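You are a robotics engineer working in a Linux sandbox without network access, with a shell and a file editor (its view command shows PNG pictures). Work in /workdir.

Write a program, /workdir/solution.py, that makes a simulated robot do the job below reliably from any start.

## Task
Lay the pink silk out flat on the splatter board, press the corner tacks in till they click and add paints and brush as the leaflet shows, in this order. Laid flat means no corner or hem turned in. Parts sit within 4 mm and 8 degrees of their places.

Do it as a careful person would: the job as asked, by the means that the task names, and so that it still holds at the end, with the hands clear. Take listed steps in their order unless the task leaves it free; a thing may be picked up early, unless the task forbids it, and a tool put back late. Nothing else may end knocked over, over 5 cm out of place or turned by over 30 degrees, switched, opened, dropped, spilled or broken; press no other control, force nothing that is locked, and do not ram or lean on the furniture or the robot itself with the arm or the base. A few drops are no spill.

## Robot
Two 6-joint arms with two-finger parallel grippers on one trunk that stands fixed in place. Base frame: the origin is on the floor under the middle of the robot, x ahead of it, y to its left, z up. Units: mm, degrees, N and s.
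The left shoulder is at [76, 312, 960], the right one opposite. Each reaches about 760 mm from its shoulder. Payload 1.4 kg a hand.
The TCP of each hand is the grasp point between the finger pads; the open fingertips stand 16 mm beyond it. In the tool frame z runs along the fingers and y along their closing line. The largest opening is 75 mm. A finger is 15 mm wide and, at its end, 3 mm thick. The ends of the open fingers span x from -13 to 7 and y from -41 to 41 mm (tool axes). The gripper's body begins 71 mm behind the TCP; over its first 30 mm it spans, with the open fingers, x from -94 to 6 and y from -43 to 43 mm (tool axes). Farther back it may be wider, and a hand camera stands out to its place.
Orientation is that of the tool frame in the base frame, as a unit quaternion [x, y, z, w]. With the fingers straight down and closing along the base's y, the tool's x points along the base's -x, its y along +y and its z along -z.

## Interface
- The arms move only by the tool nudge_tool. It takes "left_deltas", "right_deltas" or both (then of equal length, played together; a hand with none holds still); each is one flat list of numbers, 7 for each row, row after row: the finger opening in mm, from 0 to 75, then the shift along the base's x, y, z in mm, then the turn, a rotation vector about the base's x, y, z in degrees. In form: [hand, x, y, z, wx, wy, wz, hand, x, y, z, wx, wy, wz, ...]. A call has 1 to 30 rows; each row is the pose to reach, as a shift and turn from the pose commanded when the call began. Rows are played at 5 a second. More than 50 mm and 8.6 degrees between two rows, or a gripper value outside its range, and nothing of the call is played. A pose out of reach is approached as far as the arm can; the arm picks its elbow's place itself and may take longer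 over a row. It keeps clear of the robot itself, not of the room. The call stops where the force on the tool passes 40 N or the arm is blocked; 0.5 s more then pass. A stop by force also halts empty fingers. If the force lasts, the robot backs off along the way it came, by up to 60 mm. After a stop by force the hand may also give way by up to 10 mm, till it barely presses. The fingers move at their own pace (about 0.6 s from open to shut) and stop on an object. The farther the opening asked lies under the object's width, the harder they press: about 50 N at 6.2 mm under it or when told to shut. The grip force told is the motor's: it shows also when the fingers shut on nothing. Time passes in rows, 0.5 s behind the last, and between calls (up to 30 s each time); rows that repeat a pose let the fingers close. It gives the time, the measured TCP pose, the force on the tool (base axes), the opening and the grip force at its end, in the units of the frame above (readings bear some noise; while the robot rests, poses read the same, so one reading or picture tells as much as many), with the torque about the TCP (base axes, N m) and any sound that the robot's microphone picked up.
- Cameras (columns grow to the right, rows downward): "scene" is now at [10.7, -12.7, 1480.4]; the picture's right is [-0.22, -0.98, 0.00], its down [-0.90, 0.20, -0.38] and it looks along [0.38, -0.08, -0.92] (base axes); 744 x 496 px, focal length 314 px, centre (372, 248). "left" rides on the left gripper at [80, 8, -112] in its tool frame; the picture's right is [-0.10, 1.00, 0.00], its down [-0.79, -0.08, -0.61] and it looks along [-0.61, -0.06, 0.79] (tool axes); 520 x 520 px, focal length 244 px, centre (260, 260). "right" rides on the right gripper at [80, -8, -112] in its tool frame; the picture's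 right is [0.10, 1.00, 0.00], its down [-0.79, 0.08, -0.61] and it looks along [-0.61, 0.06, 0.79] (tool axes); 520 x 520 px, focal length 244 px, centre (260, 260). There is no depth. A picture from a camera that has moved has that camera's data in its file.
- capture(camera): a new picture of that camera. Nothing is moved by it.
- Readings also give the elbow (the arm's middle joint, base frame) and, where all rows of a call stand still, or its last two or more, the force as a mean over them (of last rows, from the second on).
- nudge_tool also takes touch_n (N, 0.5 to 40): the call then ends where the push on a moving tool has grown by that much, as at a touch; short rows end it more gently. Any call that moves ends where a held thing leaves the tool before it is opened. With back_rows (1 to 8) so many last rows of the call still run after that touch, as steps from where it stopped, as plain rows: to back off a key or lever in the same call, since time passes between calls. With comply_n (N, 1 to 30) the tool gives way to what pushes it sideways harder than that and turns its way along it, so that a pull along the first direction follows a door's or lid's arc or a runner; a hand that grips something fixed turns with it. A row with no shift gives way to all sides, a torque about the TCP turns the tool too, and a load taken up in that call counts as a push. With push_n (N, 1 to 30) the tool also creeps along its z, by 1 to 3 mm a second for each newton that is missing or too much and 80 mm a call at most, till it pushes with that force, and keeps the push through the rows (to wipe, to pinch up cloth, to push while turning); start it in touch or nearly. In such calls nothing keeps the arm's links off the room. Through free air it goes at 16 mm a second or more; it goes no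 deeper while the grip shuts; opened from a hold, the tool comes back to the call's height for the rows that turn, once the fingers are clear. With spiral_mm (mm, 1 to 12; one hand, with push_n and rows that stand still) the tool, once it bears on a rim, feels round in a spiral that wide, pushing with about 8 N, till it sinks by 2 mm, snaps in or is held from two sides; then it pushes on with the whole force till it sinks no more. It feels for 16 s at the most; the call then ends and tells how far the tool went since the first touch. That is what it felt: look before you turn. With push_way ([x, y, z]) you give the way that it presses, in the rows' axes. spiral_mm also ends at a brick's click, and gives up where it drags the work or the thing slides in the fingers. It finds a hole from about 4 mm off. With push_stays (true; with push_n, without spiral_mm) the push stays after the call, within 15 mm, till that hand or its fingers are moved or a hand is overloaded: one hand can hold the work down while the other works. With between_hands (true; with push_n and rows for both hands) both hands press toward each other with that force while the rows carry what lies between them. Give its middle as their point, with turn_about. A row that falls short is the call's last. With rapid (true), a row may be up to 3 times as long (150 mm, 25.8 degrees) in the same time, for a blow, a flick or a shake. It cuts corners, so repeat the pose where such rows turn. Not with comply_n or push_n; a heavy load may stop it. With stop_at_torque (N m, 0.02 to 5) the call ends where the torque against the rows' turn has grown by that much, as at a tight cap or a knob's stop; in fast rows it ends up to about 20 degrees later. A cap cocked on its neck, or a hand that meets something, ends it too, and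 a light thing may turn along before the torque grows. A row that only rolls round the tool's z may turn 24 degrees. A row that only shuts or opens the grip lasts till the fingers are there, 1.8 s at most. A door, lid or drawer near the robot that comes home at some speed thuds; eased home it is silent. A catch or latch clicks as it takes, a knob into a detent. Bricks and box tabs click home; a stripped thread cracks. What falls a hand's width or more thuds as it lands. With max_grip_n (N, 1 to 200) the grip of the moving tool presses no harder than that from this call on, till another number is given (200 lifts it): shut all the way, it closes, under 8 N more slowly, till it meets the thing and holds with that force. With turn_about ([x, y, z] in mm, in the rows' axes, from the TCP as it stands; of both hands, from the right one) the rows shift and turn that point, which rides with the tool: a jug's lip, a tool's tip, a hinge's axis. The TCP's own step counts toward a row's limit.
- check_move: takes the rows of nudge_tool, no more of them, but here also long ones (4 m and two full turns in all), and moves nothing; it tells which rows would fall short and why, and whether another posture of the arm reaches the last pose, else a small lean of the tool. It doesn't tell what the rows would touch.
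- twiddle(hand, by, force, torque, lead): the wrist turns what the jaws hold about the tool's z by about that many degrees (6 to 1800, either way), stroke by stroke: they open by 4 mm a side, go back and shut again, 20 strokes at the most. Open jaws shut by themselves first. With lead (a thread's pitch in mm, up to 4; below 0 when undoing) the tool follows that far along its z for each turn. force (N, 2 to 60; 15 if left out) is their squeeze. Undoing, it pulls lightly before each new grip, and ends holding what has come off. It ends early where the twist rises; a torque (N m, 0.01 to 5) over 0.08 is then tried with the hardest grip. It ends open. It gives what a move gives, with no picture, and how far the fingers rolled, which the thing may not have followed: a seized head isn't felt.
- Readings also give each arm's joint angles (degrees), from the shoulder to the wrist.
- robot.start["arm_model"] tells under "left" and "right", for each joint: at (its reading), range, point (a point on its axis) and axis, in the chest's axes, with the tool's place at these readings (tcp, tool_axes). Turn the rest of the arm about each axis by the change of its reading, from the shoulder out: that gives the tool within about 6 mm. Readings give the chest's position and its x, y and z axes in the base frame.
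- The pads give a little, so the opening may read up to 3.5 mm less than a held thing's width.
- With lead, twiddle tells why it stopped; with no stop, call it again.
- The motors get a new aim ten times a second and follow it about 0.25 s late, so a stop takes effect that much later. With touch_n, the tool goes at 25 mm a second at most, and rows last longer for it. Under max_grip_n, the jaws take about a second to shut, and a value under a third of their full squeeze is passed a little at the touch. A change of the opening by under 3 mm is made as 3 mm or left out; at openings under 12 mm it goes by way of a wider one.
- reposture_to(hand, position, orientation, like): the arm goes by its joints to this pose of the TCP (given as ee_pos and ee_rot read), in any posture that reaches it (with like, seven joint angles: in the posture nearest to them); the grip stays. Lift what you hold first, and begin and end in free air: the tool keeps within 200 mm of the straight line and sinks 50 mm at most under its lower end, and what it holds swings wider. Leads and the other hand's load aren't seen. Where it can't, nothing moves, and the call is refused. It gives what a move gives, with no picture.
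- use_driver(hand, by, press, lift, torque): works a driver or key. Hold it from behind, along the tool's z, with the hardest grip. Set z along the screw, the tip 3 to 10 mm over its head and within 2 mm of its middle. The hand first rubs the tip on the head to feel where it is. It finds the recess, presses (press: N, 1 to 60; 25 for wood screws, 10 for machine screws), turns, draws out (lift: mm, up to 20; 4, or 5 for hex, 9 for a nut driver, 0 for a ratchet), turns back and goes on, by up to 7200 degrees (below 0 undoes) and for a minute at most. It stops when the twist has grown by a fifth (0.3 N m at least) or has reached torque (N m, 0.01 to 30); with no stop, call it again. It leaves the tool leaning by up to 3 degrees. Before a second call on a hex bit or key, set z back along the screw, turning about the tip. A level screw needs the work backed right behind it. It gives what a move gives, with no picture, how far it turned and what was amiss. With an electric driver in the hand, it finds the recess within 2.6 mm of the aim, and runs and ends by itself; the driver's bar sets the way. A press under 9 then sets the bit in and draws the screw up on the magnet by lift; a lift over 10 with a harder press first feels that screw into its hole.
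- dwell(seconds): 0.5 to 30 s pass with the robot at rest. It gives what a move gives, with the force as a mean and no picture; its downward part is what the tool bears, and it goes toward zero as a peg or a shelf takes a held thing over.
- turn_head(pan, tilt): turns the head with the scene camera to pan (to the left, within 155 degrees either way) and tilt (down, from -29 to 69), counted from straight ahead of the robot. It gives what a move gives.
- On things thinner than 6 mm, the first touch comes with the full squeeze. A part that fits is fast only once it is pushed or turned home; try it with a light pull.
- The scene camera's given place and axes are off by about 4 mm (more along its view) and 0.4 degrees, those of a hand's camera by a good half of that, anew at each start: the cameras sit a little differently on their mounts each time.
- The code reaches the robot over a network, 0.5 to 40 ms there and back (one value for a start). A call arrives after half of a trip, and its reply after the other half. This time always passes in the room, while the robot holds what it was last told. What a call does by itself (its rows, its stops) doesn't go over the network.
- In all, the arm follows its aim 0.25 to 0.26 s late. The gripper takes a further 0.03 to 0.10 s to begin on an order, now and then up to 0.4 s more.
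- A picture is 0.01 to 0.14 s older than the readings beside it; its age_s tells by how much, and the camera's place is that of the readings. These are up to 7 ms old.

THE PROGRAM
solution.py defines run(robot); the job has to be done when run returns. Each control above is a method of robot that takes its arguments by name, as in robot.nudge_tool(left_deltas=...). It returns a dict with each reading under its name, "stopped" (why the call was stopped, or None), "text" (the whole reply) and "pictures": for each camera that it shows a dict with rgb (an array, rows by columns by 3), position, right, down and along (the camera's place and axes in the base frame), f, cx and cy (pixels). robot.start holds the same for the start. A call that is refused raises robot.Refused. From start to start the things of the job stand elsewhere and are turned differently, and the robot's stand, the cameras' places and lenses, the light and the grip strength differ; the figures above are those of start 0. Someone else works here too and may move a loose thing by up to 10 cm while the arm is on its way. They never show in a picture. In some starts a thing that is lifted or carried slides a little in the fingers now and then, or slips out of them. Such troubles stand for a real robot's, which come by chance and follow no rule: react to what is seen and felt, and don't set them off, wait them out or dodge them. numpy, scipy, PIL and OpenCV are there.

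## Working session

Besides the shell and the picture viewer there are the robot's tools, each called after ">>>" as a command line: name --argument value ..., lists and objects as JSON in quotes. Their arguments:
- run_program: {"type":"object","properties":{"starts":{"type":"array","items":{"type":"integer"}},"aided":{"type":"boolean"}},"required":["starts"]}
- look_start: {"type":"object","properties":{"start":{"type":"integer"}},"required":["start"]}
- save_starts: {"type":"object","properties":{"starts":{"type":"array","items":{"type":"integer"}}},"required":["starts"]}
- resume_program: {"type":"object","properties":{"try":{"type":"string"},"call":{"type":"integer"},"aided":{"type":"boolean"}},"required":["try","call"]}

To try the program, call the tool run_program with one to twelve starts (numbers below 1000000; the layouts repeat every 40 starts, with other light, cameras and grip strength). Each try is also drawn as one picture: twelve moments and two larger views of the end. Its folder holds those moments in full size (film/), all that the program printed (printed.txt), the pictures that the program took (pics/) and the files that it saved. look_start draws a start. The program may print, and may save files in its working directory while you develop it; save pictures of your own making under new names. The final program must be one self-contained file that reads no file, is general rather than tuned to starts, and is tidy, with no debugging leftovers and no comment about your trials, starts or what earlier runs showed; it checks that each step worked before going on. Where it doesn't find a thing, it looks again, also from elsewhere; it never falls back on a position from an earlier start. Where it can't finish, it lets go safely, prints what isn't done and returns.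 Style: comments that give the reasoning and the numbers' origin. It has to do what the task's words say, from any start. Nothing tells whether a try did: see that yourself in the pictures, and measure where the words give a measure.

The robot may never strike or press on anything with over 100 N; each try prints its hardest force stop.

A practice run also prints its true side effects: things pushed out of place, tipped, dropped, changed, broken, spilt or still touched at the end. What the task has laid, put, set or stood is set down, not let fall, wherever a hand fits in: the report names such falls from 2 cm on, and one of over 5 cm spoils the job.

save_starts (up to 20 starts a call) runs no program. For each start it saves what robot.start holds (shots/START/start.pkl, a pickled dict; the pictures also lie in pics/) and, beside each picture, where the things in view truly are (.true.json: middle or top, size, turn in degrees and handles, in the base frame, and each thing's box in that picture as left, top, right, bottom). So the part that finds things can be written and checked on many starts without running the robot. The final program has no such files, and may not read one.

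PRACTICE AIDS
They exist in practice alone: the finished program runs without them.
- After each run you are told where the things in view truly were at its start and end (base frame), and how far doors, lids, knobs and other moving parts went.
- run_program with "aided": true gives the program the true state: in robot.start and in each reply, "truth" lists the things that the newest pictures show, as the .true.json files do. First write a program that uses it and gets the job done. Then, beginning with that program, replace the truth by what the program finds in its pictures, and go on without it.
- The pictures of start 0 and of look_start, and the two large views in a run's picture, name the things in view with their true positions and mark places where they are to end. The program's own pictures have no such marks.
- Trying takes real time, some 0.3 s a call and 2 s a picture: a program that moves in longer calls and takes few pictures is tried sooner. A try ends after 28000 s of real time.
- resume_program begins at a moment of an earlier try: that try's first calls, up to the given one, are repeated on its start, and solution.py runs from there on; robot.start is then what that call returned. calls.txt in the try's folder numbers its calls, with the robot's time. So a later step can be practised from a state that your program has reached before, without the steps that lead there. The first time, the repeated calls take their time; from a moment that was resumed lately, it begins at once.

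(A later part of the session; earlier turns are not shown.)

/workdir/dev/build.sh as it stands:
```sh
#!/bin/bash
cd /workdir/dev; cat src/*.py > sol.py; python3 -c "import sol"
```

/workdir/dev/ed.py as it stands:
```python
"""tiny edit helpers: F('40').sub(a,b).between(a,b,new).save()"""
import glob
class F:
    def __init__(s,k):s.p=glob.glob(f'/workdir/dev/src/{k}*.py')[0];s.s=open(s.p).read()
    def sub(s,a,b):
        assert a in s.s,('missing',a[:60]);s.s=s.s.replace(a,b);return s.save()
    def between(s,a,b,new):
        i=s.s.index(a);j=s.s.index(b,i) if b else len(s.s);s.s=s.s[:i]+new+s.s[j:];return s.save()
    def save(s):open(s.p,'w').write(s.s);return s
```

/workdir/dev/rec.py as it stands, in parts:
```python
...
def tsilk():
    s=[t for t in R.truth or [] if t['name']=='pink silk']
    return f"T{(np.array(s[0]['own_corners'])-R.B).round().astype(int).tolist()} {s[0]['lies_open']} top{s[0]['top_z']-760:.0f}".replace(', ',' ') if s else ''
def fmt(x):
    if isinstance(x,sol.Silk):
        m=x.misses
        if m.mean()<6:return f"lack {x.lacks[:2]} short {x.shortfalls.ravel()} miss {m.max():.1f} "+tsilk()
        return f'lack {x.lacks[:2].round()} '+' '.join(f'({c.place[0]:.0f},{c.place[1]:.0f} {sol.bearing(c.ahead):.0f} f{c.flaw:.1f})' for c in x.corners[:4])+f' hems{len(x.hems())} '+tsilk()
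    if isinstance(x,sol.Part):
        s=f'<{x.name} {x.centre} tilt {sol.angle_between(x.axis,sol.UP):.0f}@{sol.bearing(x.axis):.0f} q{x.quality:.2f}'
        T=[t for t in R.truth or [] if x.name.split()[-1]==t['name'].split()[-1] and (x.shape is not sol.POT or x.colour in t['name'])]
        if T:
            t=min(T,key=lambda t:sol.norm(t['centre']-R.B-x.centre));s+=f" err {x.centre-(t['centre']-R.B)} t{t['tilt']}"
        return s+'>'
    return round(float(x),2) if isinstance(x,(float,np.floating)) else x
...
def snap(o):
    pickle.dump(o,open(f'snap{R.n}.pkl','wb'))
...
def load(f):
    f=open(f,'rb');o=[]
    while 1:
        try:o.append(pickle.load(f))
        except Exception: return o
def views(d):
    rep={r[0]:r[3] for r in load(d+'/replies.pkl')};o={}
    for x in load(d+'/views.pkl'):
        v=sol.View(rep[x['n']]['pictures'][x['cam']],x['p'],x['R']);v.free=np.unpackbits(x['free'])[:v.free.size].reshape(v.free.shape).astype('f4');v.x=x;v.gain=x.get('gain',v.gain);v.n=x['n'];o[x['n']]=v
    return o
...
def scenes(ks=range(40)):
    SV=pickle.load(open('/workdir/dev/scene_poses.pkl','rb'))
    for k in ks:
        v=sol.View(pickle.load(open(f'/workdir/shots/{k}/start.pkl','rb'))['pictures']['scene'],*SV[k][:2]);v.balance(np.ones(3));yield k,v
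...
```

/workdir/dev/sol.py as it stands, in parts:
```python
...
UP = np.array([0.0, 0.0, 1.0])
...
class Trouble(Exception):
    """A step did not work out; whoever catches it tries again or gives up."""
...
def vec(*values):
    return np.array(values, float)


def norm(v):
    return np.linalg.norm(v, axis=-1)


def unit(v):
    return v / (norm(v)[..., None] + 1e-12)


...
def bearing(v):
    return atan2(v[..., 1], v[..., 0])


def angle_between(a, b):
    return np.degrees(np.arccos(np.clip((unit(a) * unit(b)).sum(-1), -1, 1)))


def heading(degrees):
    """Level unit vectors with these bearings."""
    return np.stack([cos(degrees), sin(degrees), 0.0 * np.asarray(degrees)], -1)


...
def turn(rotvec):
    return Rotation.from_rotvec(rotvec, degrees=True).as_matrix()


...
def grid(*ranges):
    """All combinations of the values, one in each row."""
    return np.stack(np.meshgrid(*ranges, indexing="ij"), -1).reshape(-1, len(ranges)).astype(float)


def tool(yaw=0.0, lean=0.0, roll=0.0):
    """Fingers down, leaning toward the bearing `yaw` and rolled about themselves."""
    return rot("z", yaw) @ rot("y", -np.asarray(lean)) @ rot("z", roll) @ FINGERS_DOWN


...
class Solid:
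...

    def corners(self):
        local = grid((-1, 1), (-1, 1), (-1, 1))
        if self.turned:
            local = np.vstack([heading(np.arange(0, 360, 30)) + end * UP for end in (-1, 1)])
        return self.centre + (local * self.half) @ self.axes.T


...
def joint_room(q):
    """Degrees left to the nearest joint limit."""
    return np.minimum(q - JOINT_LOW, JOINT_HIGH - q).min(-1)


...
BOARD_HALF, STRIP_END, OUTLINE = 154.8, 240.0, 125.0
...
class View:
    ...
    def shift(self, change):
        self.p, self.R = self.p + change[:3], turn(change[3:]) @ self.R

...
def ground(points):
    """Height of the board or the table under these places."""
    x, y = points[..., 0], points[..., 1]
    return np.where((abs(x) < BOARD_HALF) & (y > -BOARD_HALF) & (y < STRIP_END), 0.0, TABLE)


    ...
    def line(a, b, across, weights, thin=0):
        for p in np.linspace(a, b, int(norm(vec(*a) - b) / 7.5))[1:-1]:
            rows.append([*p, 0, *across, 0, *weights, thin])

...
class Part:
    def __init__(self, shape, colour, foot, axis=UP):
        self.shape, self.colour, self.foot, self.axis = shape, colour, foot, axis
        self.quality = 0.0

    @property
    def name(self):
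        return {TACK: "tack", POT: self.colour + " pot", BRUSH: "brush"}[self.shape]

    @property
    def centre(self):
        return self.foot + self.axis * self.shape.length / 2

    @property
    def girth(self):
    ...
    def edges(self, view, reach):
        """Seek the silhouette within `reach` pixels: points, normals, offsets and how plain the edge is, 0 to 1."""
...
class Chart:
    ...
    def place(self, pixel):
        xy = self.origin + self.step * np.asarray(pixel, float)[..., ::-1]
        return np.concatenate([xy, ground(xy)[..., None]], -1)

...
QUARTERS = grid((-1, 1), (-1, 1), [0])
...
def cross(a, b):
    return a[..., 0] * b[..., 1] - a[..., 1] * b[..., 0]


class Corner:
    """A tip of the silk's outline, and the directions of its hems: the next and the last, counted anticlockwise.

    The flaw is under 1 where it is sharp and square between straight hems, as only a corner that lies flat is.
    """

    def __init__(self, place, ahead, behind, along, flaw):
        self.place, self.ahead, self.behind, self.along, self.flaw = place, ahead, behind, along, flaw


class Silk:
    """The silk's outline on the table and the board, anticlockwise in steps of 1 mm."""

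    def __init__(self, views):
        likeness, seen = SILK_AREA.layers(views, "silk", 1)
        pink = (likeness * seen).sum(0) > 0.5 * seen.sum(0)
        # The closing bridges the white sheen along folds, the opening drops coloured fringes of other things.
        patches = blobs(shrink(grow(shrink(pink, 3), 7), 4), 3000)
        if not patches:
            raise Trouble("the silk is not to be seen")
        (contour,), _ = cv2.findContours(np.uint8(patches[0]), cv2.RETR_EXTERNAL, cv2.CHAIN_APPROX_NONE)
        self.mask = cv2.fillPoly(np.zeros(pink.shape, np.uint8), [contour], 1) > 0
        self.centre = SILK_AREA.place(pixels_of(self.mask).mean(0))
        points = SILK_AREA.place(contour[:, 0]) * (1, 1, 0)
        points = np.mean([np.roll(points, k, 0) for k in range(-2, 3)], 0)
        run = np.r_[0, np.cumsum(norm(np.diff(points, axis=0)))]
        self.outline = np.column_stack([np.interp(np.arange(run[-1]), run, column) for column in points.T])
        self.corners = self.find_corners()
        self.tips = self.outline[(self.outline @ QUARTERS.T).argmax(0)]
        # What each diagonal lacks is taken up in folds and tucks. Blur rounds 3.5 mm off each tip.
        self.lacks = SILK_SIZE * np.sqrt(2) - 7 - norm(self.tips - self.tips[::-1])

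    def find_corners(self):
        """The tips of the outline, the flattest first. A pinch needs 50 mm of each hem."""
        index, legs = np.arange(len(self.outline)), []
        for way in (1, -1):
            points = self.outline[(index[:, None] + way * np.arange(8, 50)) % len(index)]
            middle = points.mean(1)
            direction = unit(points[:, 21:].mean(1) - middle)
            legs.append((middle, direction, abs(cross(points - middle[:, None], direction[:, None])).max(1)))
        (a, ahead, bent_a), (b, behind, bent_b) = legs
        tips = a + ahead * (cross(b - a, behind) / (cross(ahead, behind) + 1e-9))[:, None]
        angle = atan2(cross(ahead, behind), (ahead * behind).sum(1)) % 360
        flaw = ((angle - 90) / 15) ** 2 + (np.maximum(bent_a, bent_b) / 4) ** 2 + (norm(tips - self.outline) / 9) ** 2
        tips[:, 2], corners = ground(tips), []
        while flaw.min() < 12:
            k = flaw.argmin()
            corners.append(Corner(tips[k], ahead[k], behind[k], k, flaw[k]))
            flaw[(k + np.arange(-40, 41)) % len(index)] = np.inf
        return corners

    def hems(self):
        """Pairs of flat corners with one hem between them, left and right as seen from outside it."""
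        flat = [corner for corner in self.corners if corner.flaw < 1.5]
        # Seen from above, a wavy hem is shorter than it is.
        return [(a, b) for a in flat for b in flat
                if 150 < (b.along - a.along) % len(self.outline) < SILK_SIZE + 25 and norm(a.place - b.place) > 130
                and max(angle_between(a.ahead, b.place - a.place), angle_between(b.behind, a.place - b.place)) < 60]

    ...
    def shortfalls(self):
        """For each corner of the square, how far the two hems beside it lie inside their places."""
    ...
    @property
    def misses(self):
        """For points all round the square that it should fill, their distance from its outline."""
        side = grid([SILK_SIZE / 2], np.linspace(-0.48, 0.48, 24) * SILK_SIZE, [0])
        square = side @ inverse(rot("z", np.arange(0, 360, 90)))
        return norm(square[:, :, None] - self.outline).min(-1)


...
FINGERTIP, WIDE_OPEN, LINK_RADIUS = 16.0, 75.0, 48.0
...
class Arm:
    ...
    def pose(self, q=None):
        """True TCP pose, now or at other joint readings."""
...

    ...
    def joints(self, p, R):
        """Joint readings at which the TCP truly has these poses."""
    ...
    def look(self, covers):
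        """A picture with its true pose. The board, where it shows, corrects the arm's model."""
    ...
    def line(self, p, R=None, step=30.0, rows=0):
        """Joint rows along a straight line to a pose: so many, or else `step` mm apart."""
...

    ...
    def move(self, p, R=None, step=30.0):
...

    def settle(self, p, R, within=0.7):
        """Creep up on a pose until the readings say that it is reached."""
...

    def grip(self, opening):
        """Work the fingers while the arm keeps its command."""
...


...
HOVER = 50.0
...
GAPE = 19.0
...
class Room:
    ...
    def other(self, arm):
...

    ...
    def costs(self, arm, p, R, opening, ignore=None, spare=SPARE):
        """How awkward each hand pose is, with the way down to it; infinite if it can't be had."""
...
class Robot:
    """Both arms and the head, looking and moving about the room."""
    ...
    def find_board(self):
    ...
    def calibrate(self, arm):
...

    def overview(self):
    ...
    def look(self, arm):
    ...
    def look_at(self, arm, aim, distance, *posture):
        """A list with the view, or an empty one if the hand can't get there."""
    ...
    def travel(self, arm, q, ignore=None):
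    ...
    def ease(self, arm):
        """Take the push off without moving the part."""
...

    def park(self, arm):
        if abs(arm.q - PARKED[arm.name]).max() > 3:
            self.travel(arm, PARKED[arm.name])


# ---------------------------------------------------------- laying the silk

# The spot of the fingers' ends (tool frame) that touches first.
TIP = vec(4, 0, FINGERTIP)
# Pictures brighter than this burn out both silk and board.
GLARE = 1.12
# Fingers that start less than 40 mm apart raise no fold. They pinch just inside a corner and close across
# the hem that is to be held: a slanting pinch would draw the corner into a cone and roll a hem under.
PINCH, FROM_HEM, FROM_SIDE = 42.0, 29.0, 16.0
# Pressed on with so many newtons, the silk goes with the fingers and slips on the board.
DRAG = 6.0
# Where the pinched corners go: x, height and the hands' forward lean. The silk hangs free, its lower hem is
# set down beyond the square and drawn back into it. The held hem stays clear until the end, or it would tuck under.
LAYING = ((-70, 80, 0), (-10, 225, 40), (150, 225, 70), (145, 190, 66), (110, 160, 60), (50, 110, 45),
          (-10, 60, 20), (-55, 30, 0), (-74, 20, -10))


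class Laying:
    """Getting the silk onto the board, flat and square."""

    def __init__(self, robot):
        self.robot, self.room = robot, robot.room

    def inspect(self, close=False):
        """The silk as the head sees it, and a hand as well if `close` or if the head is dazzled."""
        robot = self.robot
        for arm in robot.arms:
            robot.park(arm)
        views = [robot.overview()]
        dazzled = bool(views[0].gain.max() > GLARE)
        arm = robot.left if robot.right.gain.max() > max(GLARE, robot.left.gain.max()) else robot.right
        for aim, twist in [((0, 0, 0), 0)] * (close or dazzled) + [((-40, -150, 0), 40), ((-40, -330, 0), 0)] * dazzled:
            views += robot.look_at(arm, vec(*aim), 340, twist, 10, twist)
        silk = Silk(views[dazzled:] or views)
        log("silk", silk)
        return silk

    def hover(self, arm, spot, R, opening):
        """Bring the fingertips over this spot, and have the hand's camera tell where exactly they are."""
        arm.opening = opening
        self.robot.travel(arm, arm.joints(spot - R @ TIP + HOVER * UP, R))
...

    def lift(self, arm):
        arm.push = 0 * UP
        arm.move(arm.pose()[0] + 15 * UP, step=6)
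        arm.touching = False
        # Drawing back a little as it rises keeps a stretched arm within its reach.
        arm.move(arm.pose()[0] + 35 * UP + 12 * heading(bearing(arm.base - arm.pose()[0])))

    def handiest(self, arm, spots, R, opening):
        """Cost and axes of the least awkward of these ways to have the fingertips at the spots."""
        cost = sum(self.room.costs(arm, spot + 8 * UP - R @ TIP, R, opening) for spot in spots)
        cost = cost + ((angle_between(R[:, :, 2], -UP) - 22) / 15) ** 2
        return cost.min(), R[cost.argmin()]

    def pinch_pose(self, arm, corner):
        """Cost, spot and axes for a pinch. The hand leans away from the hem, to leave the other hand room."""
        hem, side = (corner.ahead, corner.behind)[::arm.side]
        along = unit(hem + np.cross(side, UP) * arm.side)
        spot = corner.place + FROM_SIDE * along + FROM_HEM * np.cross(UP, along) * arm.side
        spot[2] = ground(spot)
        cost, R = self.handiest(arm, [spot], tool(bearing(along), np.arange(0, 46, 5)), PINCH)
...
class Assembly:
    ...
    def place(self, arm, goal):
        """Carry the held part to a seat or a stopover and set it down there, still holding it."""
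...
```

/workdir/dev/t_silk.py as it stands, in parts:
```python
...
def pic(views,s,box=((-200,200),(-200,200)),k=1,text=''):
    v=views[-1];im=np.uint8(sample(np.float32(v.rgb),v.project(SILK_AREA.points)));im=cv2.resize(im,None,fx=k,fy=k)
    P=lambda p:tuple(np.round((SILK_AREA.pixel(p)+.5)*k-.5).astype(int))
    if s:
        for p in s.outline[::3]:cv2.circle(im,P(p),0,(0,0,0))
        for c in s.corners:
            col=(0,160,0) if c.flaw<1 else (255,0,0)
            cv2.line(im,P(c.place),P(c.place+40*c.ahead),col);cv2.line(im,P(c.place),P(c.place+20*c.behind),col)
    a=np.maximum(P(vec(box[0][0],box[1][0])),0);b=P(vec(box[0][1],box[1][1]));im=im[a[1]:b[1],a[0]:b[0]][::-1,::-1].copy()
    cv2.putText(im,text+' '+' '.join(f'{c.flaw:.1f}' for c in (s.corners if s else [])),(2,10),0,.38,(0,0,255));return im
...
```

```bash
cd /workdir; cd dev; cp src/60_silk.py old_60_spread.py; cp src/35_silk_sight.py old_35.py; python3 - <<'E'
import rec,sol,glob
from sol import *
np.set_printoptions(precision=2)
print(np.sort([v.gain.max() for k,v in rec.scenes()]))
seen=set()
for run in sorted(glob.glob('/workdir/runs/01[78]_*')+glob.glob('/workdir/runs/02*')):
    k=run.split('start')[1]
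    if k in seen:continue
    seen.add(k);X=rec.load(run+'/views.pkl')
    print(k,*[f"{c[0]}{np.percentile([x['gain'][1] for x in X if x['cam']==c],(5,50,95))}" for c in('scene','left','right')])
E
```

```text
[0.76 0.77 0.8  0.8  0.82 0.83 0.83 0.83 0.84 0.84 0.85 0.85 0.85 0.85 0.85 0.86 0.87 0.87 0.89 0.89 0.9  0.9  0.9  0.9  0.9  0.92 0.92 0.92 0.92 0.92 0.93 0.93 0.94 0.95 0.96 0.96 0.97 0.97 1.
 1.42]
0 s[0.91 0.91 0.92] l[0.66 0.81 0.99] r[0.81 0.93 0.99]
22 s[0.85 0.85 0.85] l[0.77 0.92 1.06] r[0.82 0.93 1.01]
26 s[0.9 0.9 0.9] l[0.8  0.92 1.11] r[0.73 0.88 1.02]
33 s[0.86 0.86 0.86] l[1.01 1.19 1.28] r[0.81 0.88 0.98]
5 s[0.96 0.96 0.96] l[0.74 0.96 1.13] r[0.82 0.92 1.03]
8 s[0.75 0.75 0.75] l[0.74 0.94 1.1 ] r[0.83 0.91 0.99]
105 s[0.95 0.95 0.95] l[1.05 1.23 1.28] r[0.97 1.06 1.23]
107 s[0.91 0.91 0.91] l[0.99 1.1  1.16] r[0.8  0.86 1.03]
125 s[0.86 0.86 0.86] l[0.98 1.12 1.14] r[0.9  0.96 1.1 ]
145 s[0.94 0.95 0.95] l[0.77 0.91 0.96] r[0.88 0.93 0.99]
146 s[0.73 0.73 0.73] l[0.8  0.87 0.97] r[0.69 0.75 0.81]
25 s[0.84 0.84 0.84] l[1.1  1.17 1.31] r[0.79 0.83 0.97]
45 s[0.88 0.88 0.88] l[0.95 1.02 1.13] r[0.85 0.91 1.01]
65 s[0.92 0.92 0.92] l[0.94 0.99 1.11] r[1.01 1.08 1.25]
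77 s[0.8 0.8 0.8] l[0.98 1.03 1.12] r[0.8  0.95 0.98]
87 s[0.8 0.8 0.8] l[0.79 0.89 0.95] r[0.83 0.89 0.98]
85 s[0.86 0.86 0.86] l[1.   1.09 1.14] r[0.87 0.92 1.11]
106 s[0.89 0.89 0.89] l[0.98 1.07 1.17] r[0.86 1.01 1.08]
128 s[0.8  0.8  0.81] l[0.81 0.94 1.  ] r[0.77 0.87 0.95]
```

```bash
cd /workdir/dev; python3 - <<'E'
from ed import F
f=F('35')
f.between('class Corner','class Silk','''class Corner:
    """A tip of the silk's outline, and the direction of the hem that follows it anticlockwise.

    The flaw is under 1 where it is sharp and square between straight hems, as only a corner that lies flat is.
    """

    def __init__(self, place, hem, flaw):
        self.place, self.hem, self.flaw = place, hem, flaw


''')
f.sub("        self.corners = self.find_corners()\n","").sub("def find_corners(self)","def corners(self)")
f.sub("Corner(tips[k], ahead[k], behind[k], k, flaw[k])","Corner(tips[k], unit(ahead[k] + np.cross(behind[k], UP)), flaw[k])")
f.between('    def hems(self)','    @property\n    def shortfalls','')
f.sub('''    def misses(self):
        """For points all round the square that it should fill, their distance from its outline."""''','''    def miss(self):
        """How far its outline is, at worst, from the edge of the square that it should fill."""''').sub("self.outline).min(-1)\n","self.outline).min(-1).max()\n")
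open('src/60_silk.py','w').write('''# ---------------------------------------------------------- laying the silk

# The spot of the fingers' ends (tool frame) that touches first.
TIP = vec(4, 0, FINGERTIP)
# Pictures brighter than this burn out both silk and board.
GLARE = 1.15
# Fingers that start less than 40 mm apart raise no fold. They pinch just inside a corner and close across
# one hem: a slanting pinch would draw the corner into a cone and roll a hem under.
PINCH, FROM_HEM, FROM_SIDE = 42.0, 29.0, 16.0
# Pressed on with so many newtons, the silk goes with the fingers and slips on the board.
DRAG = 6.0
# The pinched corner's way to the near left of the square: x, y, height and the hand's yaw. The silk swings
# in behind that corner; this bow leaves it about square to the board.
DRAWING = ((50, -110, 45, 45), (35, 20, 45, 60), (-52, 88, 35, 78), (-52, 86, 6, 78))
# While it is smoothed, the silk stays off the wells and the leaflet and does not hang far over the board's edges.
SILK_BOUNDS = vec(-172, -190, 0), vec(168, 172, 0)


class Laying:
    """Getting the silk onto the board, flat and square."""

    def __init__(self, robot):
        self.robot, self.room = robot, robot.room

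    def inspect(self):
        """The silk as the head sees it or, if that is dazzled, the hands."""
        robot = self.robot
        for arm in robot.arms:
            robot.park(arm)
        views = [robot.overview()]
        if views[0].gain.max() > GLARE:
            for arm in robot.arms:
                for aim, twist in (((0, 30, 0), 0), ((0, -60, 0), 40), ((-40, -150, 0), -30), ((-40, -330, 0), 0)):
                    views += robot.look_at(arm, vec(*aim), 340, twist, 10, twist)
                robot.park(arm)
        silk = Silk(views)
        log("silk", silk)
        return silk

    def press_on(self, arm, spot, R, opening):
        robot, p = self.robot, spot - R @ TIP
        robot.park(self.room.other(arm))
        arm.opening = opening
        robot.travel(arm, arm.joints(p + HOVER * UP, R))
        robot.look(arm)  # tells the arm where exactly it is
        arm.move(p + 8 * UP, R, step=15)
        arm.settle(p + 5 * UP, R, 1.5)
        arm.touching, arm.push = True, -DRAG * UP
        arm.move(p + UP, R, step=1.5)

    def handiest(self, arm, spots, R, opening):
        """Cost and axes of the least awkward of these ways to have the fingertips at the spots."""
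        cost = sum(self.room.costs(arm, spot + 8 * UP - R @ TIP, R, opening) for spot in spots)
        # The robot's own guard stops a hand that leans back over its plate.
        cost = cost + (angle_between(R[:, :, 2], -UP) / 20) ** 2
        return cost.min(), R[cost.argmin()]

    def carry(self, arm, spot, yaw, step=20.0):
        """Take the pinched fold to this spot, leaning out no more than the reach demands."""
        outward = np.cross(heading(bearing(spot - arm.base)), UP)
        for lean in range(8, 70, 4):
            R = turn(lean * outward) @ tool(yaw)
            room = joint_room(arm.line(spot - R @ TIP, R))
            if room[-1] > 12 and room.min() > 3:
                break
        arm.move(spot - R @ TIP, R, step)
        # A single fold reads 1.5 mm or more.
        if arm.width < 0.7:
            raise Trouble("the silk is not in the fingers")
        return R

    def draw(self, silk):
        """Pinch a corner and draw the silk across the board by it. It mostly unfolds as it trails."""
        arm, choices = self.robot.right, []
        for corner in silk.corners() + [Corner(silk.centre, heading(-120), 20)]:
            spot = corner.place + FROM_SIDE * corner.hem + FROM_HEM * np.cross(UP, corner.hem)
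            spot[2] = ground(spot)
            turns = grid(bearing(corner.hem) + vec(180, 0), (0, 15, 30))
            cost, R = self.handiest(arm, [spot], tool(*turns.T), PINCH)
            # The corner that is already at the near left need not be drawn over the rest.
            choices.append((cost / 3 + corner.flaw + angle_between(spot - silk.centre, QUARTERS[1]) / 30, spot, R))
        cost, spot, R = min(choices, key=lambda choice: choice[0])
        if cost == np.inf:
            raise Trouble("the silk is out of reach")
        self.press_on(arm, spot, R, PINCH)
        arm.grip(0)
        log("pinch", spot, bearing(-R[:, 0]), arm.width)
        arm.push = 0 * UP
        arm.move(spot - R @ TIP + 6 * UP, R, step=3)
        arm.touching = False
        if spot[1] < -120:
            way = [(*spot[:2], 45, 55)]
        else:
            # From the board it is lifted till it hangs free and let down at the right, to get the same run.
            way = [(*spot[:2], 300, 45), (0, -260, 300, 45), (30, -220, 170, 45)]
        for *spot, yaw in way + list(DRAWING):
            R = self.carry(arm, vec(*spot), yaw, step=min(20, spot[2]))
        arm.touching, arm.push = True, -DRAG * UP
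        arm.move(vec(*spot[:2], 1) - R @ TIP, R, step=3)
        # The hand leans, so it opens with only its near finger on the silk, which then draws the pinched fold out.
        arm.opening, finger = PINCH, TIP - (0, np.sign(R[2, 1]) * PINCH / 2, 0)
        arm.move(vec(-62, 90, 1) - R @ finger, R, step=3)
        arm.move(vec(-95, 110, 1) - R @ finger, R, step=5)
        self.robot.lift(arm)

    def slide(self, spot, shift):
        """Put shut fingers on the silk at this spot and draw it along, without leaving the board."""
        spot, end = np.clip([spot, spot + shift], 12 - BOARD_HALF, BOARD_HALF - 12) * (1, 1, 0)
        choices = []
        for arm in self.robot.arms:
            turns = grid(np.arange(-90, 91, 30) + bearing(spot - arm.base), np.arange(5, 51, 9))
            choices.append((*self.handiest(arm, [spot, end], tool(*turns.T), 0), arm))
        cost, R, arm = min(choices, key=lambda choice: choice[0])
        if cost == np.inf:
            raise Trouble("no hand reaches that part of the silk")
        self.press_on(arm, spot, R, 0)
        start = arm.pose()[0]
        # The first 2 mm are lost in the gears' play and the cloth's stretch.
        goal = aim = vec(*(arm.pose()[0] + end - spot + 2 * unit(shift))[:2], 1 - (R @ TIP)[2])
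        # Friction, about a third of the push, holds the soft arm back; what is still missing is added to the aim.
        arm.push = DRAG * (unit(shift) / 3 - UP)
        for _ in range(5):
            arm.move(aim, R, step=5)
            missing = (goal - arm.pose()[0]) * (1, 1, 0)
            if missing @ unit(shift) < 0.7:
                break
            aim = aim + 0.8 * missing
        log("slid", arm.name, spot[:2], shift[:2], arm.pose()[0] - start)
        self.robot.lift(arm)

    def smooth(self, silk):
        """Draw the silk along its shorter diagonal: folds straighten, and a flap under the trailing end unrolls."""
        ends = silk.lacks > silk.lacks.max() - 1e-6
        a, b = silk.tips[~ends]
        middle, reach = (a + b) / 2, min(14 + silk.lacks.max() / 2, 45)
        low, high = (bound - extreme(silk.outline, 0) for bound, extreme in zip(SILK_BOUNDS, (np.min, np.max)))
        shifts = np.clip(QUARTERS[ends] * reach - middle, low, high)
        k = (shifts * QUARTERS[ends]).sum(1).argmax()
        # Drawn from the line between its two good tips, it does not swing round. 30 mm in, the fingers
        # also have any flap at this end under them, and don't roll that further.
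        way = unit(np.cross(a - b, UP))
        way *= np.sign(way @ QUARTERS[ends][k])
        self.slide(silk.outline[angle_between(silk.outline - middle, way).argmin()] - 30 * way, shifts[k])

    def straighten(self, silk):
        """Draw the corner that falls shortest out to its place. Pushing might raise a fold."""
        k = norm(np.maximum(silk.shortfalls, 0)).argmax()
        self.slide(silk.tips[k] + 30 * unit(silk.centre - silk.tips[k]), QUARTERS[k] * vec(*silk.shortfalls[k], 0))

    def lay(self):
        """Work on the silk until it is seen to fill the square."""
        least, idle = np.inf, 0
        for count in range(60):
            silk = self.inspect()
            # Within 1.5 mm is the aim; the longer that takes, the more of the 4 mm allowed will do.
            flat, placed = silk.lacks.max() < 8, abs(silk.shortfalls).max() < min(1.5 + count / 20, 2.7)
            if placed and silk.miss < 7:
                return
            try:
                if idle > 4 or abs(silk.centre[:2]).max() > 90:
                    least, idle = np.inf, 0
                    self.draw(silk)
                elif flat and not placed:
                    self.straighten(silk)
                else:
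                    idle = 0 if silk.lacks.max() < least - 3 else idle + 1
                    least = min(least, silk.lacks.max())
                    self.smooth(silk)
            except Trouble as trouble:
                log("trouble", trouble)
                self.robot.withdraw()
        raise Trouble("the silk does not lie flat in the square")


''')
f=F('55')
f.sub('''    def park(self''','''    def lift(self, arm):
        """Take the hand off what it touches."""
        self.ease(arm)
        arm.move(arm.pose()[0] + 15 * UP, step=6)
        arm.touching = False
        # Drawing back a little as it rises keeps a stretched arm within its reach.
        back = heading(bearing(arm.base - arm.pose()[0])) * (arm.q[2] < 50)
        arm.move(arm.pose()[0] + 35 * UP + 12 * back)

    def withdraw(self):
        """After a mishap: open the hands that are down at the work and lift them off it."""
        for arm in self.arms:
            with suppress(Trouble):
                if arm.pose()[0][2] < 100:
                    self.ease(arm)
                    arm.grip(min(arm.width + GAPE, WIDE_OPEN))
                    self.lift(arm)

    def park(self''')
f=F('35')
f.sub('''        pink = (likeness * seen).sum(0) > 0.5 * seen.sum(0)
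''','''        # The brighter a picture, the more of it is burnt out, and the less say it has.
        say = seen * np.exp([-10 * max(view.gain.max(), 1) for view in views])[:, None, None]
        pink = (likeness * say).sum(0) > 0.5 * say.sum(0)
''')
s=open('rec.py').read()
s=s.replace("m=x.misses","m=x.miss").replace("m.mean()<6","m<15").replace("{m.max():.1f}","{m:.1f}")
i=s.index("return f'lack {x.lacks[:2].round()} '");j=s.index('\n',i)
s=s[:i]+"return f'lack {x.lacks[:2].round()} '+tsilk()"+s[j:]
open('rec.py','w').write(s)
s=open('t_silk.py').read()
s=s.replace("s.corners","s.corners()").replace("40*c.ahead),col);cv2.line(im,P(c.place),P(c.place+20*c.behind),col)","40*c.hem),col)")
open('t_silk.py','w').write(s)
E
./build.sh; cd ..; cat > solution.py <<'E'
import sys,os,pickle,traceback; sys.path.insert(0,'/workdir/dev')
import rec,sol
from sol import *
def run(robot):
    robot=rec.start(robot);log=sol.log
    try:
        r=Robot(robot);r.find_board();r.calibrate(r.left);r.park(r.left);r.calibrate(r.right);L=Laying(r)
        L.lay();rec.snap(L)
    except Exception: log(traceback.format_exc()[-500:])
E
```

```text
(no output)
```

>>> run_program --starts '[26,27]' --aided true

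```text
start 26: the program ran to its end; ended at 259 s after 166 calls; force stops 0; side effects: none; picture: runs/024_start26/film.png
truly, at the start (base frame, mm): pink silk middle [313.0, -341.0, 757.0], its own corners [[339.0, -279.0, 740.0], [352.0, -408.0, 740.0], [243.0, -440.0, 740.0], [247.0, -228.0, 742.0]], 43% lying open; splatter board top [350.0, -40.0, 760.0], turned -90.0 degrees; red paint pot middle [189.0, 439.0, 760.0], turned 29.0 degrees; blue paint pot middle [319.0, 478.0, 760.0], turned -10.0 degrees; black paint pot middle [431.0, 237.0, 760.0], turned -10.0 degrees; yellow paint pot middle [396.0, 334.0, 760.0], turned -78.0 degrees; white splatter brush middle [355.0, 411.0, 754.0], turned -105.0 degrees; silk tack middle [364.0, 269.0, 759.0], turned 125.0 degrees; silk tack middle [549.0, 394.0, 759.0], turned 90.0 degrees; silk tack middle [207.0, 269.0, 764.0], turned 91.0 degrees; silk tack middle [502.0, 275.0, 759.0], turned 114.0 degrees; tack block middle [234.0, 298.0, 749.0], turned -89.0 degrees; brush rest middle [350.0, 414.0, 747.0], turned -105.0 degrees; splatter board leaflet middle [676.0, 86.0, 873.0], turned -101.0 degrees
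truly, at the end (base frame, mm): pink silk middle [349.0, -41.0, 760.0], its own corners [[473.0, 83.0, 760.0], [473.0, -164.0, 760.0], [225.0, -164.0, 760.0], [225.0, 84.0, 761.0]], 100% lying open; splatter board top [350.0, -40.0, 760.0], turned -90.0 degrees; red paint pot middle [189.0, 439.0, 760.0], turned 29.0 degrees; blue paint pot middle [319.0, 478.0, 760.0], turned -10.0 degrees; black paint pot middle [431.0, 237.0, 760.0], turned -10.0 degrees; yellow paint pot middle [396.0, 334.0, 760.0], turned -78.0 degrees; white splatter brush middle [355.0, 411.0, 754.0], turned -105.0 degrees; silk tack middle [364.0, 269.0, 759.0], turned 125.0 degrees; silk tack middle [549.0, 394.0, 759.0], turned 90.0 degrees; silk tack middle [207.0, 269.0, 764.0], turned 91.0 degrees; silk tack middle [502.0, 275.0, 759.0], turned 114.0 degrees; brush rest middle [350.0, 414.0, 747.0], turned -105.0 degrees; tack block middle [234.0, 298.0, 749.0], turned -89.0 degrees

start 27: the program ran to its end; ended at 927 s after 454 calls; force stops 0; side effects: none; picture: runs/024_start27/film.png
truly, at the start (base frame, mm): pink silk middle [363.0, -391.0, 757.0], its own corners [[389.0, -329.0, 740.0], [402.0, -458.0, 740.0], [293.0, -490.0, 740.0], [297.0, -278.0, 742.0]], 43% lying open; splatter board top [400.0, -90.0, 760.0], turned -90.0 degrees; red paint pot middle [254.0, 362.0, 760.0], turned -151.0 degrees; blue paint pot middle [466.0, 231.0, 760.0], turned 90.0 degrees; black paint pot middle [323.0, 424.0, 760.0], turned -172.0 degrees; yellow paint pot middle [495.0, 289.0, 760.0], turned 63.0 degrees; white splatter brush middle [384.0, 362.0, 754.0], turned -78.0 degrees; silk tack middle [482.0, 164.0, 757.0], turned -12.0 degrees;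 silk tack middle [395.0, 260.0, 759.0], turned -90.0 degrees; silk tack middle [360.0, 153.0, 766.0], turned -142.0 degrees; silk tack middle [562.0, 264.0, 759.0], turned -66.0 degrees; brush rest middle [378.0, 361.0, 747.0], turned -78.0 degrees; tack block middle [290.0, 255.0, 749.0], turned -90.0 degrees
truly, at the end (base frame, mm): pink silk middle [401.0, -90.0, 761.0], its own corners [[524.0, 36.0, 760.0], [525.0, -212.0, 760.0], [278.0, -215.0, 760.0], [276.0, 32.0, 760.0]], 100% lying open; splatter board top [400.0, -90.0, 760.0], turned -90.0 degrees; red paint pot middle [254.0, 362.0, 760.0], turned -151.0 degrees; blue paint pot middle [466.0, 231.0, 760.0], turned 90.0 degrees; black paint pot middle [323.0, 424.0, 760.0], turned -172.0 degrees; yellow paint pot middle [495.0, 289.0, 760.0], turned 63.0 degrees; white splatter brush middle [384.0, 362.0, 754.0], turned -78.0 degrees; silk tack middle [482.0, 164.0, 757.0], turned -12.0 degrees; silk tack middle [395.0, 260.0, 759.0], turned -90.0 degrees; silk tack middle [360.0, 153.0, 766.0], turned -142.0 degrees; silk tack middle [562.0, 264.0, 759.0], turned -66.0 degrees; brush rest middle [378.0, 361.0, 747.0], turned -78.0 degrees; tack block middle [290.0, 255.0, 749.0], turned -90.0 degrees
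```

```bash
cd /workdir; dev/o '024*' 170 36 | grep -v 'slid'
```

```text
== 024_start26
[32 56s] silk lack [152. 117.] T[[-11 -239 -20] [2 -368 -20] [-107 -400 -20] [-103 -188 -18]] 0.43 top35
[38 66s] pinch [-88.1 -215.4 -20. ] 57.92 1.7
[52 88s] silk lack [-0. -12.] T[[145 75 0] [100 -168 0] [-142 -117 0] [-92 122 1]] 1.0 top7
[65 110s] silk lack [0.1 1.5] short [1.3 -0.4 1.3 0.1 -4.7 2.8 3.2 -3.4] miss 6.3 T[[118 130 1] [128 -117 0] [-121 -123 0] [-120 124 1]] 0.99 top10
[79 129s] silk lack [-2. -1.2] short [1.7 0.2 1.8 0.7 -4.2 1.6 -1.1 -0.7] miss 4.1 T[[123 126 0] [127 -120 0] [-121 -123 0] [-120 124 1]] 1.0 top7
[90 148s] silk lack [-2.6 -5.2] short [1.7 2.1 -2.1 -3.3 -2.1 4. 2.7 -3.1] miss 4.0 T[[121 129 0] [125 -118 0] [-122 -121 0] [-127 126 1]] 1.0 top3
[104 167s] silk lack [-1.6 -4.1] short [0.9 1.7 0.7 -3.7 1. -0.4 -0.1 -0.1] miss 4.0 T[[124 124 0] [122 -124 0] [-125 -120 0] [-124 127 1]] 1.0 top4
[115 184s] silk lack [-5. -4.8] short [-3.9 -6.4 -5.5 5. 3.2 -3.8 6.3 5.2] miss 8.0 T[[117 121 0] [121 -127 0] [-127 -130 0] [-130 118 1]] 1.0 top3
[126 202s] silk lack [-4. -4.2] short [3.6 2.1 1.9 -2.2 -4.7 3.7 -0.7 -3.6] miss 6.0 T[[125 130 0] [128 -119 0] [-120 -122 0] [-124 125 1]] 1.0 top3
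[139 220s] silk lack [-4.9 -4.3] short [-4. -5. -4.9 3.9 3.1 -3.2 6.1 4.1] miss 7.0 T[[118 122 0] [121 -126 0] [-128 -129 0] [-130 120 1]] 0.99 top3
[153 240s] silk lack [-1.9 -3.5] short [1.3 1. 1.3 -2.7 -0.7 0.3 -0.7 0.3] miss 4.0 T[[125 124 0] [124 -124 0] [-124 -123 0] [-123 126 1]] 1.0 top3
[166 259s] silk lack [-3.4 -2.7] short [0.3 -1.9 -0.7 1. -0.4 -1.4 1.5 1.6] miss 3.8 T[[123 123 0] [123 -124 0] [-125 -124 0] [-125 124 1]] 1.0 top3
== 024_start27
[52 104s] silk lack [152. 56.] T[[-11 -239 -20] [2 -368 -20] [-107 -400 -20] [-103 -188 -18]] 0.43 top35
[59 114s] pinch [-87.7 -217.1 -20. ] 57.21 1.9
[92 183s] silk lack [96. 28.] T[[29 -55 2] [116 -124 1] [-132 -124 0] [-78 116 0]] 0.72 top32
[123 250s] silk lack [61. 12.] T[[31 -56 0] [81 -165 0] [-168 -165 -7] [-105 69 0]] 0.78 top30
[156 319s] silk lack [8. 5.] T[[102 33 1] [126 -117 0] [-121 -101 0] [-95 146 0]] 0.92 top19
[191 393s] silk lack [43. 19.] T[[71 54 1] [129 -91 0] [-119 -103 0] [-100 146 0]] 0.87 top27
[222 459s] silk lack [-2. -14.] T[[73 74 1] [82 -160 0] [-164 -168 -7] [-165 76 -12]] 0.98 top13
[255 528s] silk lack [-2. -0.] T[[111 140 0] [133 -106 0] [-114 -130 0] [-136 116 0]] 1.0 top4
[286 592s] silk lack [-1.4 -0.5] short [5.7 -7.3 1.7 5.3 -4.3 -2.6 -2.3 3.7] miss 7.0 T[[126 122 0] [129 -125 0] [-117 -131 0] [-123 116 0]] 1.0 top4
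[321 659s] silk lack [-2. 0.1] short [2.1 -3.6 2.4 3.2 -1.2 -3.6 -2.6 3.4] miss 6.2 T[[126 121 0] [124 -127 0] [-123 -126 0] [-121 120 0]] 0.99 top5
[354 725s] silk lack [-2. -1.3] short [0. -2.1 -0.1 0.9 0.6 -1.1 -0.1 1.9] miss 3.0 T[[124 123 0] [124 -125 0] [-124 -126 0] [-125 122 0]] 1.0 top3
[391 796s] silk lack [-1.9 0.3] short [0.4 -1.9 0.4 0.4 -1.4 1.4 2.3 -1.6] miss 3.5 T[[121 127 0] [126 -121 0] [-123 -126 0] [-124 123 0]] 1.0 top6
[424 863s] silk lack [-1.2 -0.5] short [1.6 -0.4 2.8 -2.4 -1.5 0.6 -1.8 1.1] miss 4.0 T[[125 124 0] [125 -122 0] [-123 -124 0] [-120 125 0]] 1.0 top5
[454 927s] silk lack [-1.2 0.2] short [1.4 -1.5 0.4 1. -1.6 0.5 -0.6 0.4] miss 2.4 T[[124 126 0] [125 -122 0] [-122 -125 0] [-124 122 0]] 1.0 top4
```

```bash
cd /workdir; dev/o '024*' 170 36 | grep 'slid\|=='; cd dev; python3 - <<'E'
import rec,sol
from sol import *
for n,name,kw,r in rec.load('/workdir/runs/024_start26/replies.pkl'):
    if 105<=n<=115 and name=='nudge_tool':
        h=list(kw)[0][:-7];d=np.reshape(kw[h+'_deltas'],(-1,7));print(n,h,len(d),d[-1,1:],np.array(r[h+'_ee_pos']),np.array(r[h+'_ft_force']),np.array(r[h+'_joint angles']))
E
```

```text
== 024_start26
[60 102s] slid left [118.7 57.1] [-21.6 47.4] [-24. 50.3 -0.4]
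[74 121s] slid left [96.8 105.2] [3.2 -3.4] [5.3 -5.4 -0.3]
[85 139s] slid left [-98.6 101.3] [-1.8 0.7] [-4.7 1.4 -0. ]
[99 159s] slid right [101.9 -97.5] [-2.1 -4. ] [-3. -6.9 -0.2]
[110 176s] slid right [-101.7 -99.5] [-0.9 -1.7] [-2.5 -7.3 0.1]
[121 193s] slid left [95.6 97.8] [6.3 5.2] [8.7 9. -0. ]
[134 212s] slid right [-98.2 -99.8] [-3.6 -2.1] [-7.8 -5.1 -0.2]
[148 232s] slid left [96.4 98.5] [6.1 4.1] [8.6 5. -0.4]
[161 251s] slid right [-100.3 -99.6] [-1.3 -1. ] [-2.5 -2. -0.3]
== 024_start27
[99 196s] slid right [-108.3 -101.9] [-40.6 -43.4] [-35.4 -42.2 0.2]
[132 265s] slid right [20. -14.8] [58.4 86.4] [61. 87.1 -0.6]
[167 338s] slid right [139.9 64.9] [-47.3 42.9] [-55.5 48.1 -0.7]
[198 406s] slid right [-96.5 -78.2] [-48.9 -62.9] [-48.2 -66.5 0.1]
[231 474s] slid left [58.7 53.3] [43.5 50.1] [46.7 55.1 0.7]
[262 539s] slid right [106.6 -85.7] [-8.3 -16.4] [-9.5 -19.9 -0. ]
[297 605s] slid right [-94.8 -108.2] [-5.7 7.3] [-7.1 9.5 -0.2]
[330 671s] slid right [-97.7 97.4] [-2.4 3.2] [-3.7 3.9 0.1]
[367 742s] slid left [100.8 99.4] [-0.1 1.9] [0.9 3.5 -0. ]
[400 808s] slid left [98. 103.] [2.3 -1.6] [3.8 -3.7 0.5]
[430 872s] slid right [-97.6 102.4] [-2.8 -2.4] [-3.9 -3.1 -0. ]
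105 right 22 [  41.   370.2 -178.7    4.2   -1.8  122.2] [ 243.5 -129.2  824. ] [ 0.4 -0.8 -0.1] [ 43.5  10.2   0.  130.6  33.8  84.8 -23.2]
107 right 3 [  2.2  -5.5 -40.6  -0.6  -0.8  -1.7] [ 245.  -131.5  783.5] [ 0.3  0.4 -0.2] [ 42.9  16.5   0.  134.6  22.9  85.  -22.7]
108 right 1 [-2.7  1.5 -3.5 -0.3 -0.1  1.7] [ 242.5 -131.1  780. ] [-0.9  0.4  1.1] [ 43.6  17.2   0.  134.9  22.3  85.3 -22.9]
109 right 3 [-3.7 -4.8 -9.6 -0.1  1.4 -0.7] [ 242.5 -133.1  776.6] [-1.   1.4 10.1] [ 43.1  17.7   0.  135.3  21.7  85.  -23.2]
110 right 1 [ -8.4 -15.    2.6  -2.2   0.6  -0.2] [ 240.5 -140.4  777. ] [1.7 2.2 7.2] [ 42.5  16.7   0.  136.7  21.4  85.4 -23.8]
111 right 3 [14.6 14.  10.4  2.5 -2.5  0.4] [ 243.  -140.9  779.3] [ 0.5  0.1 -1.4] [ 42.2  16.5   0.  136.1  22.3  85.6 -24. ]
112 right 3 [ 2.7 -1.6 16.4 -0.2 -0.1 -0.1] [ 245.1 -145.2  793.4] [-0.2  0.3 -2.3] [ 41.3  13.8   0.  135.3  26.1  85.6 -24.9]
113 right 2 [ 2.  -4.9 34.4 -0.1  0.  -0.1] [ 245.7 -149.2  827.4] [-0.2 -0.1 -1.1] [ 40.7   8.1   0.  132.3  35.1  85.7 -25.5]
114 right 22 [ -45.8 -355.5  170.3   -2.3    0.9 -121.8] [ 205.3 -501.7 1000.7] [ 0.5 -0.6 -1.1] [-54.1   0.1   0.   99.2  75.9  90.3   0.6]
```

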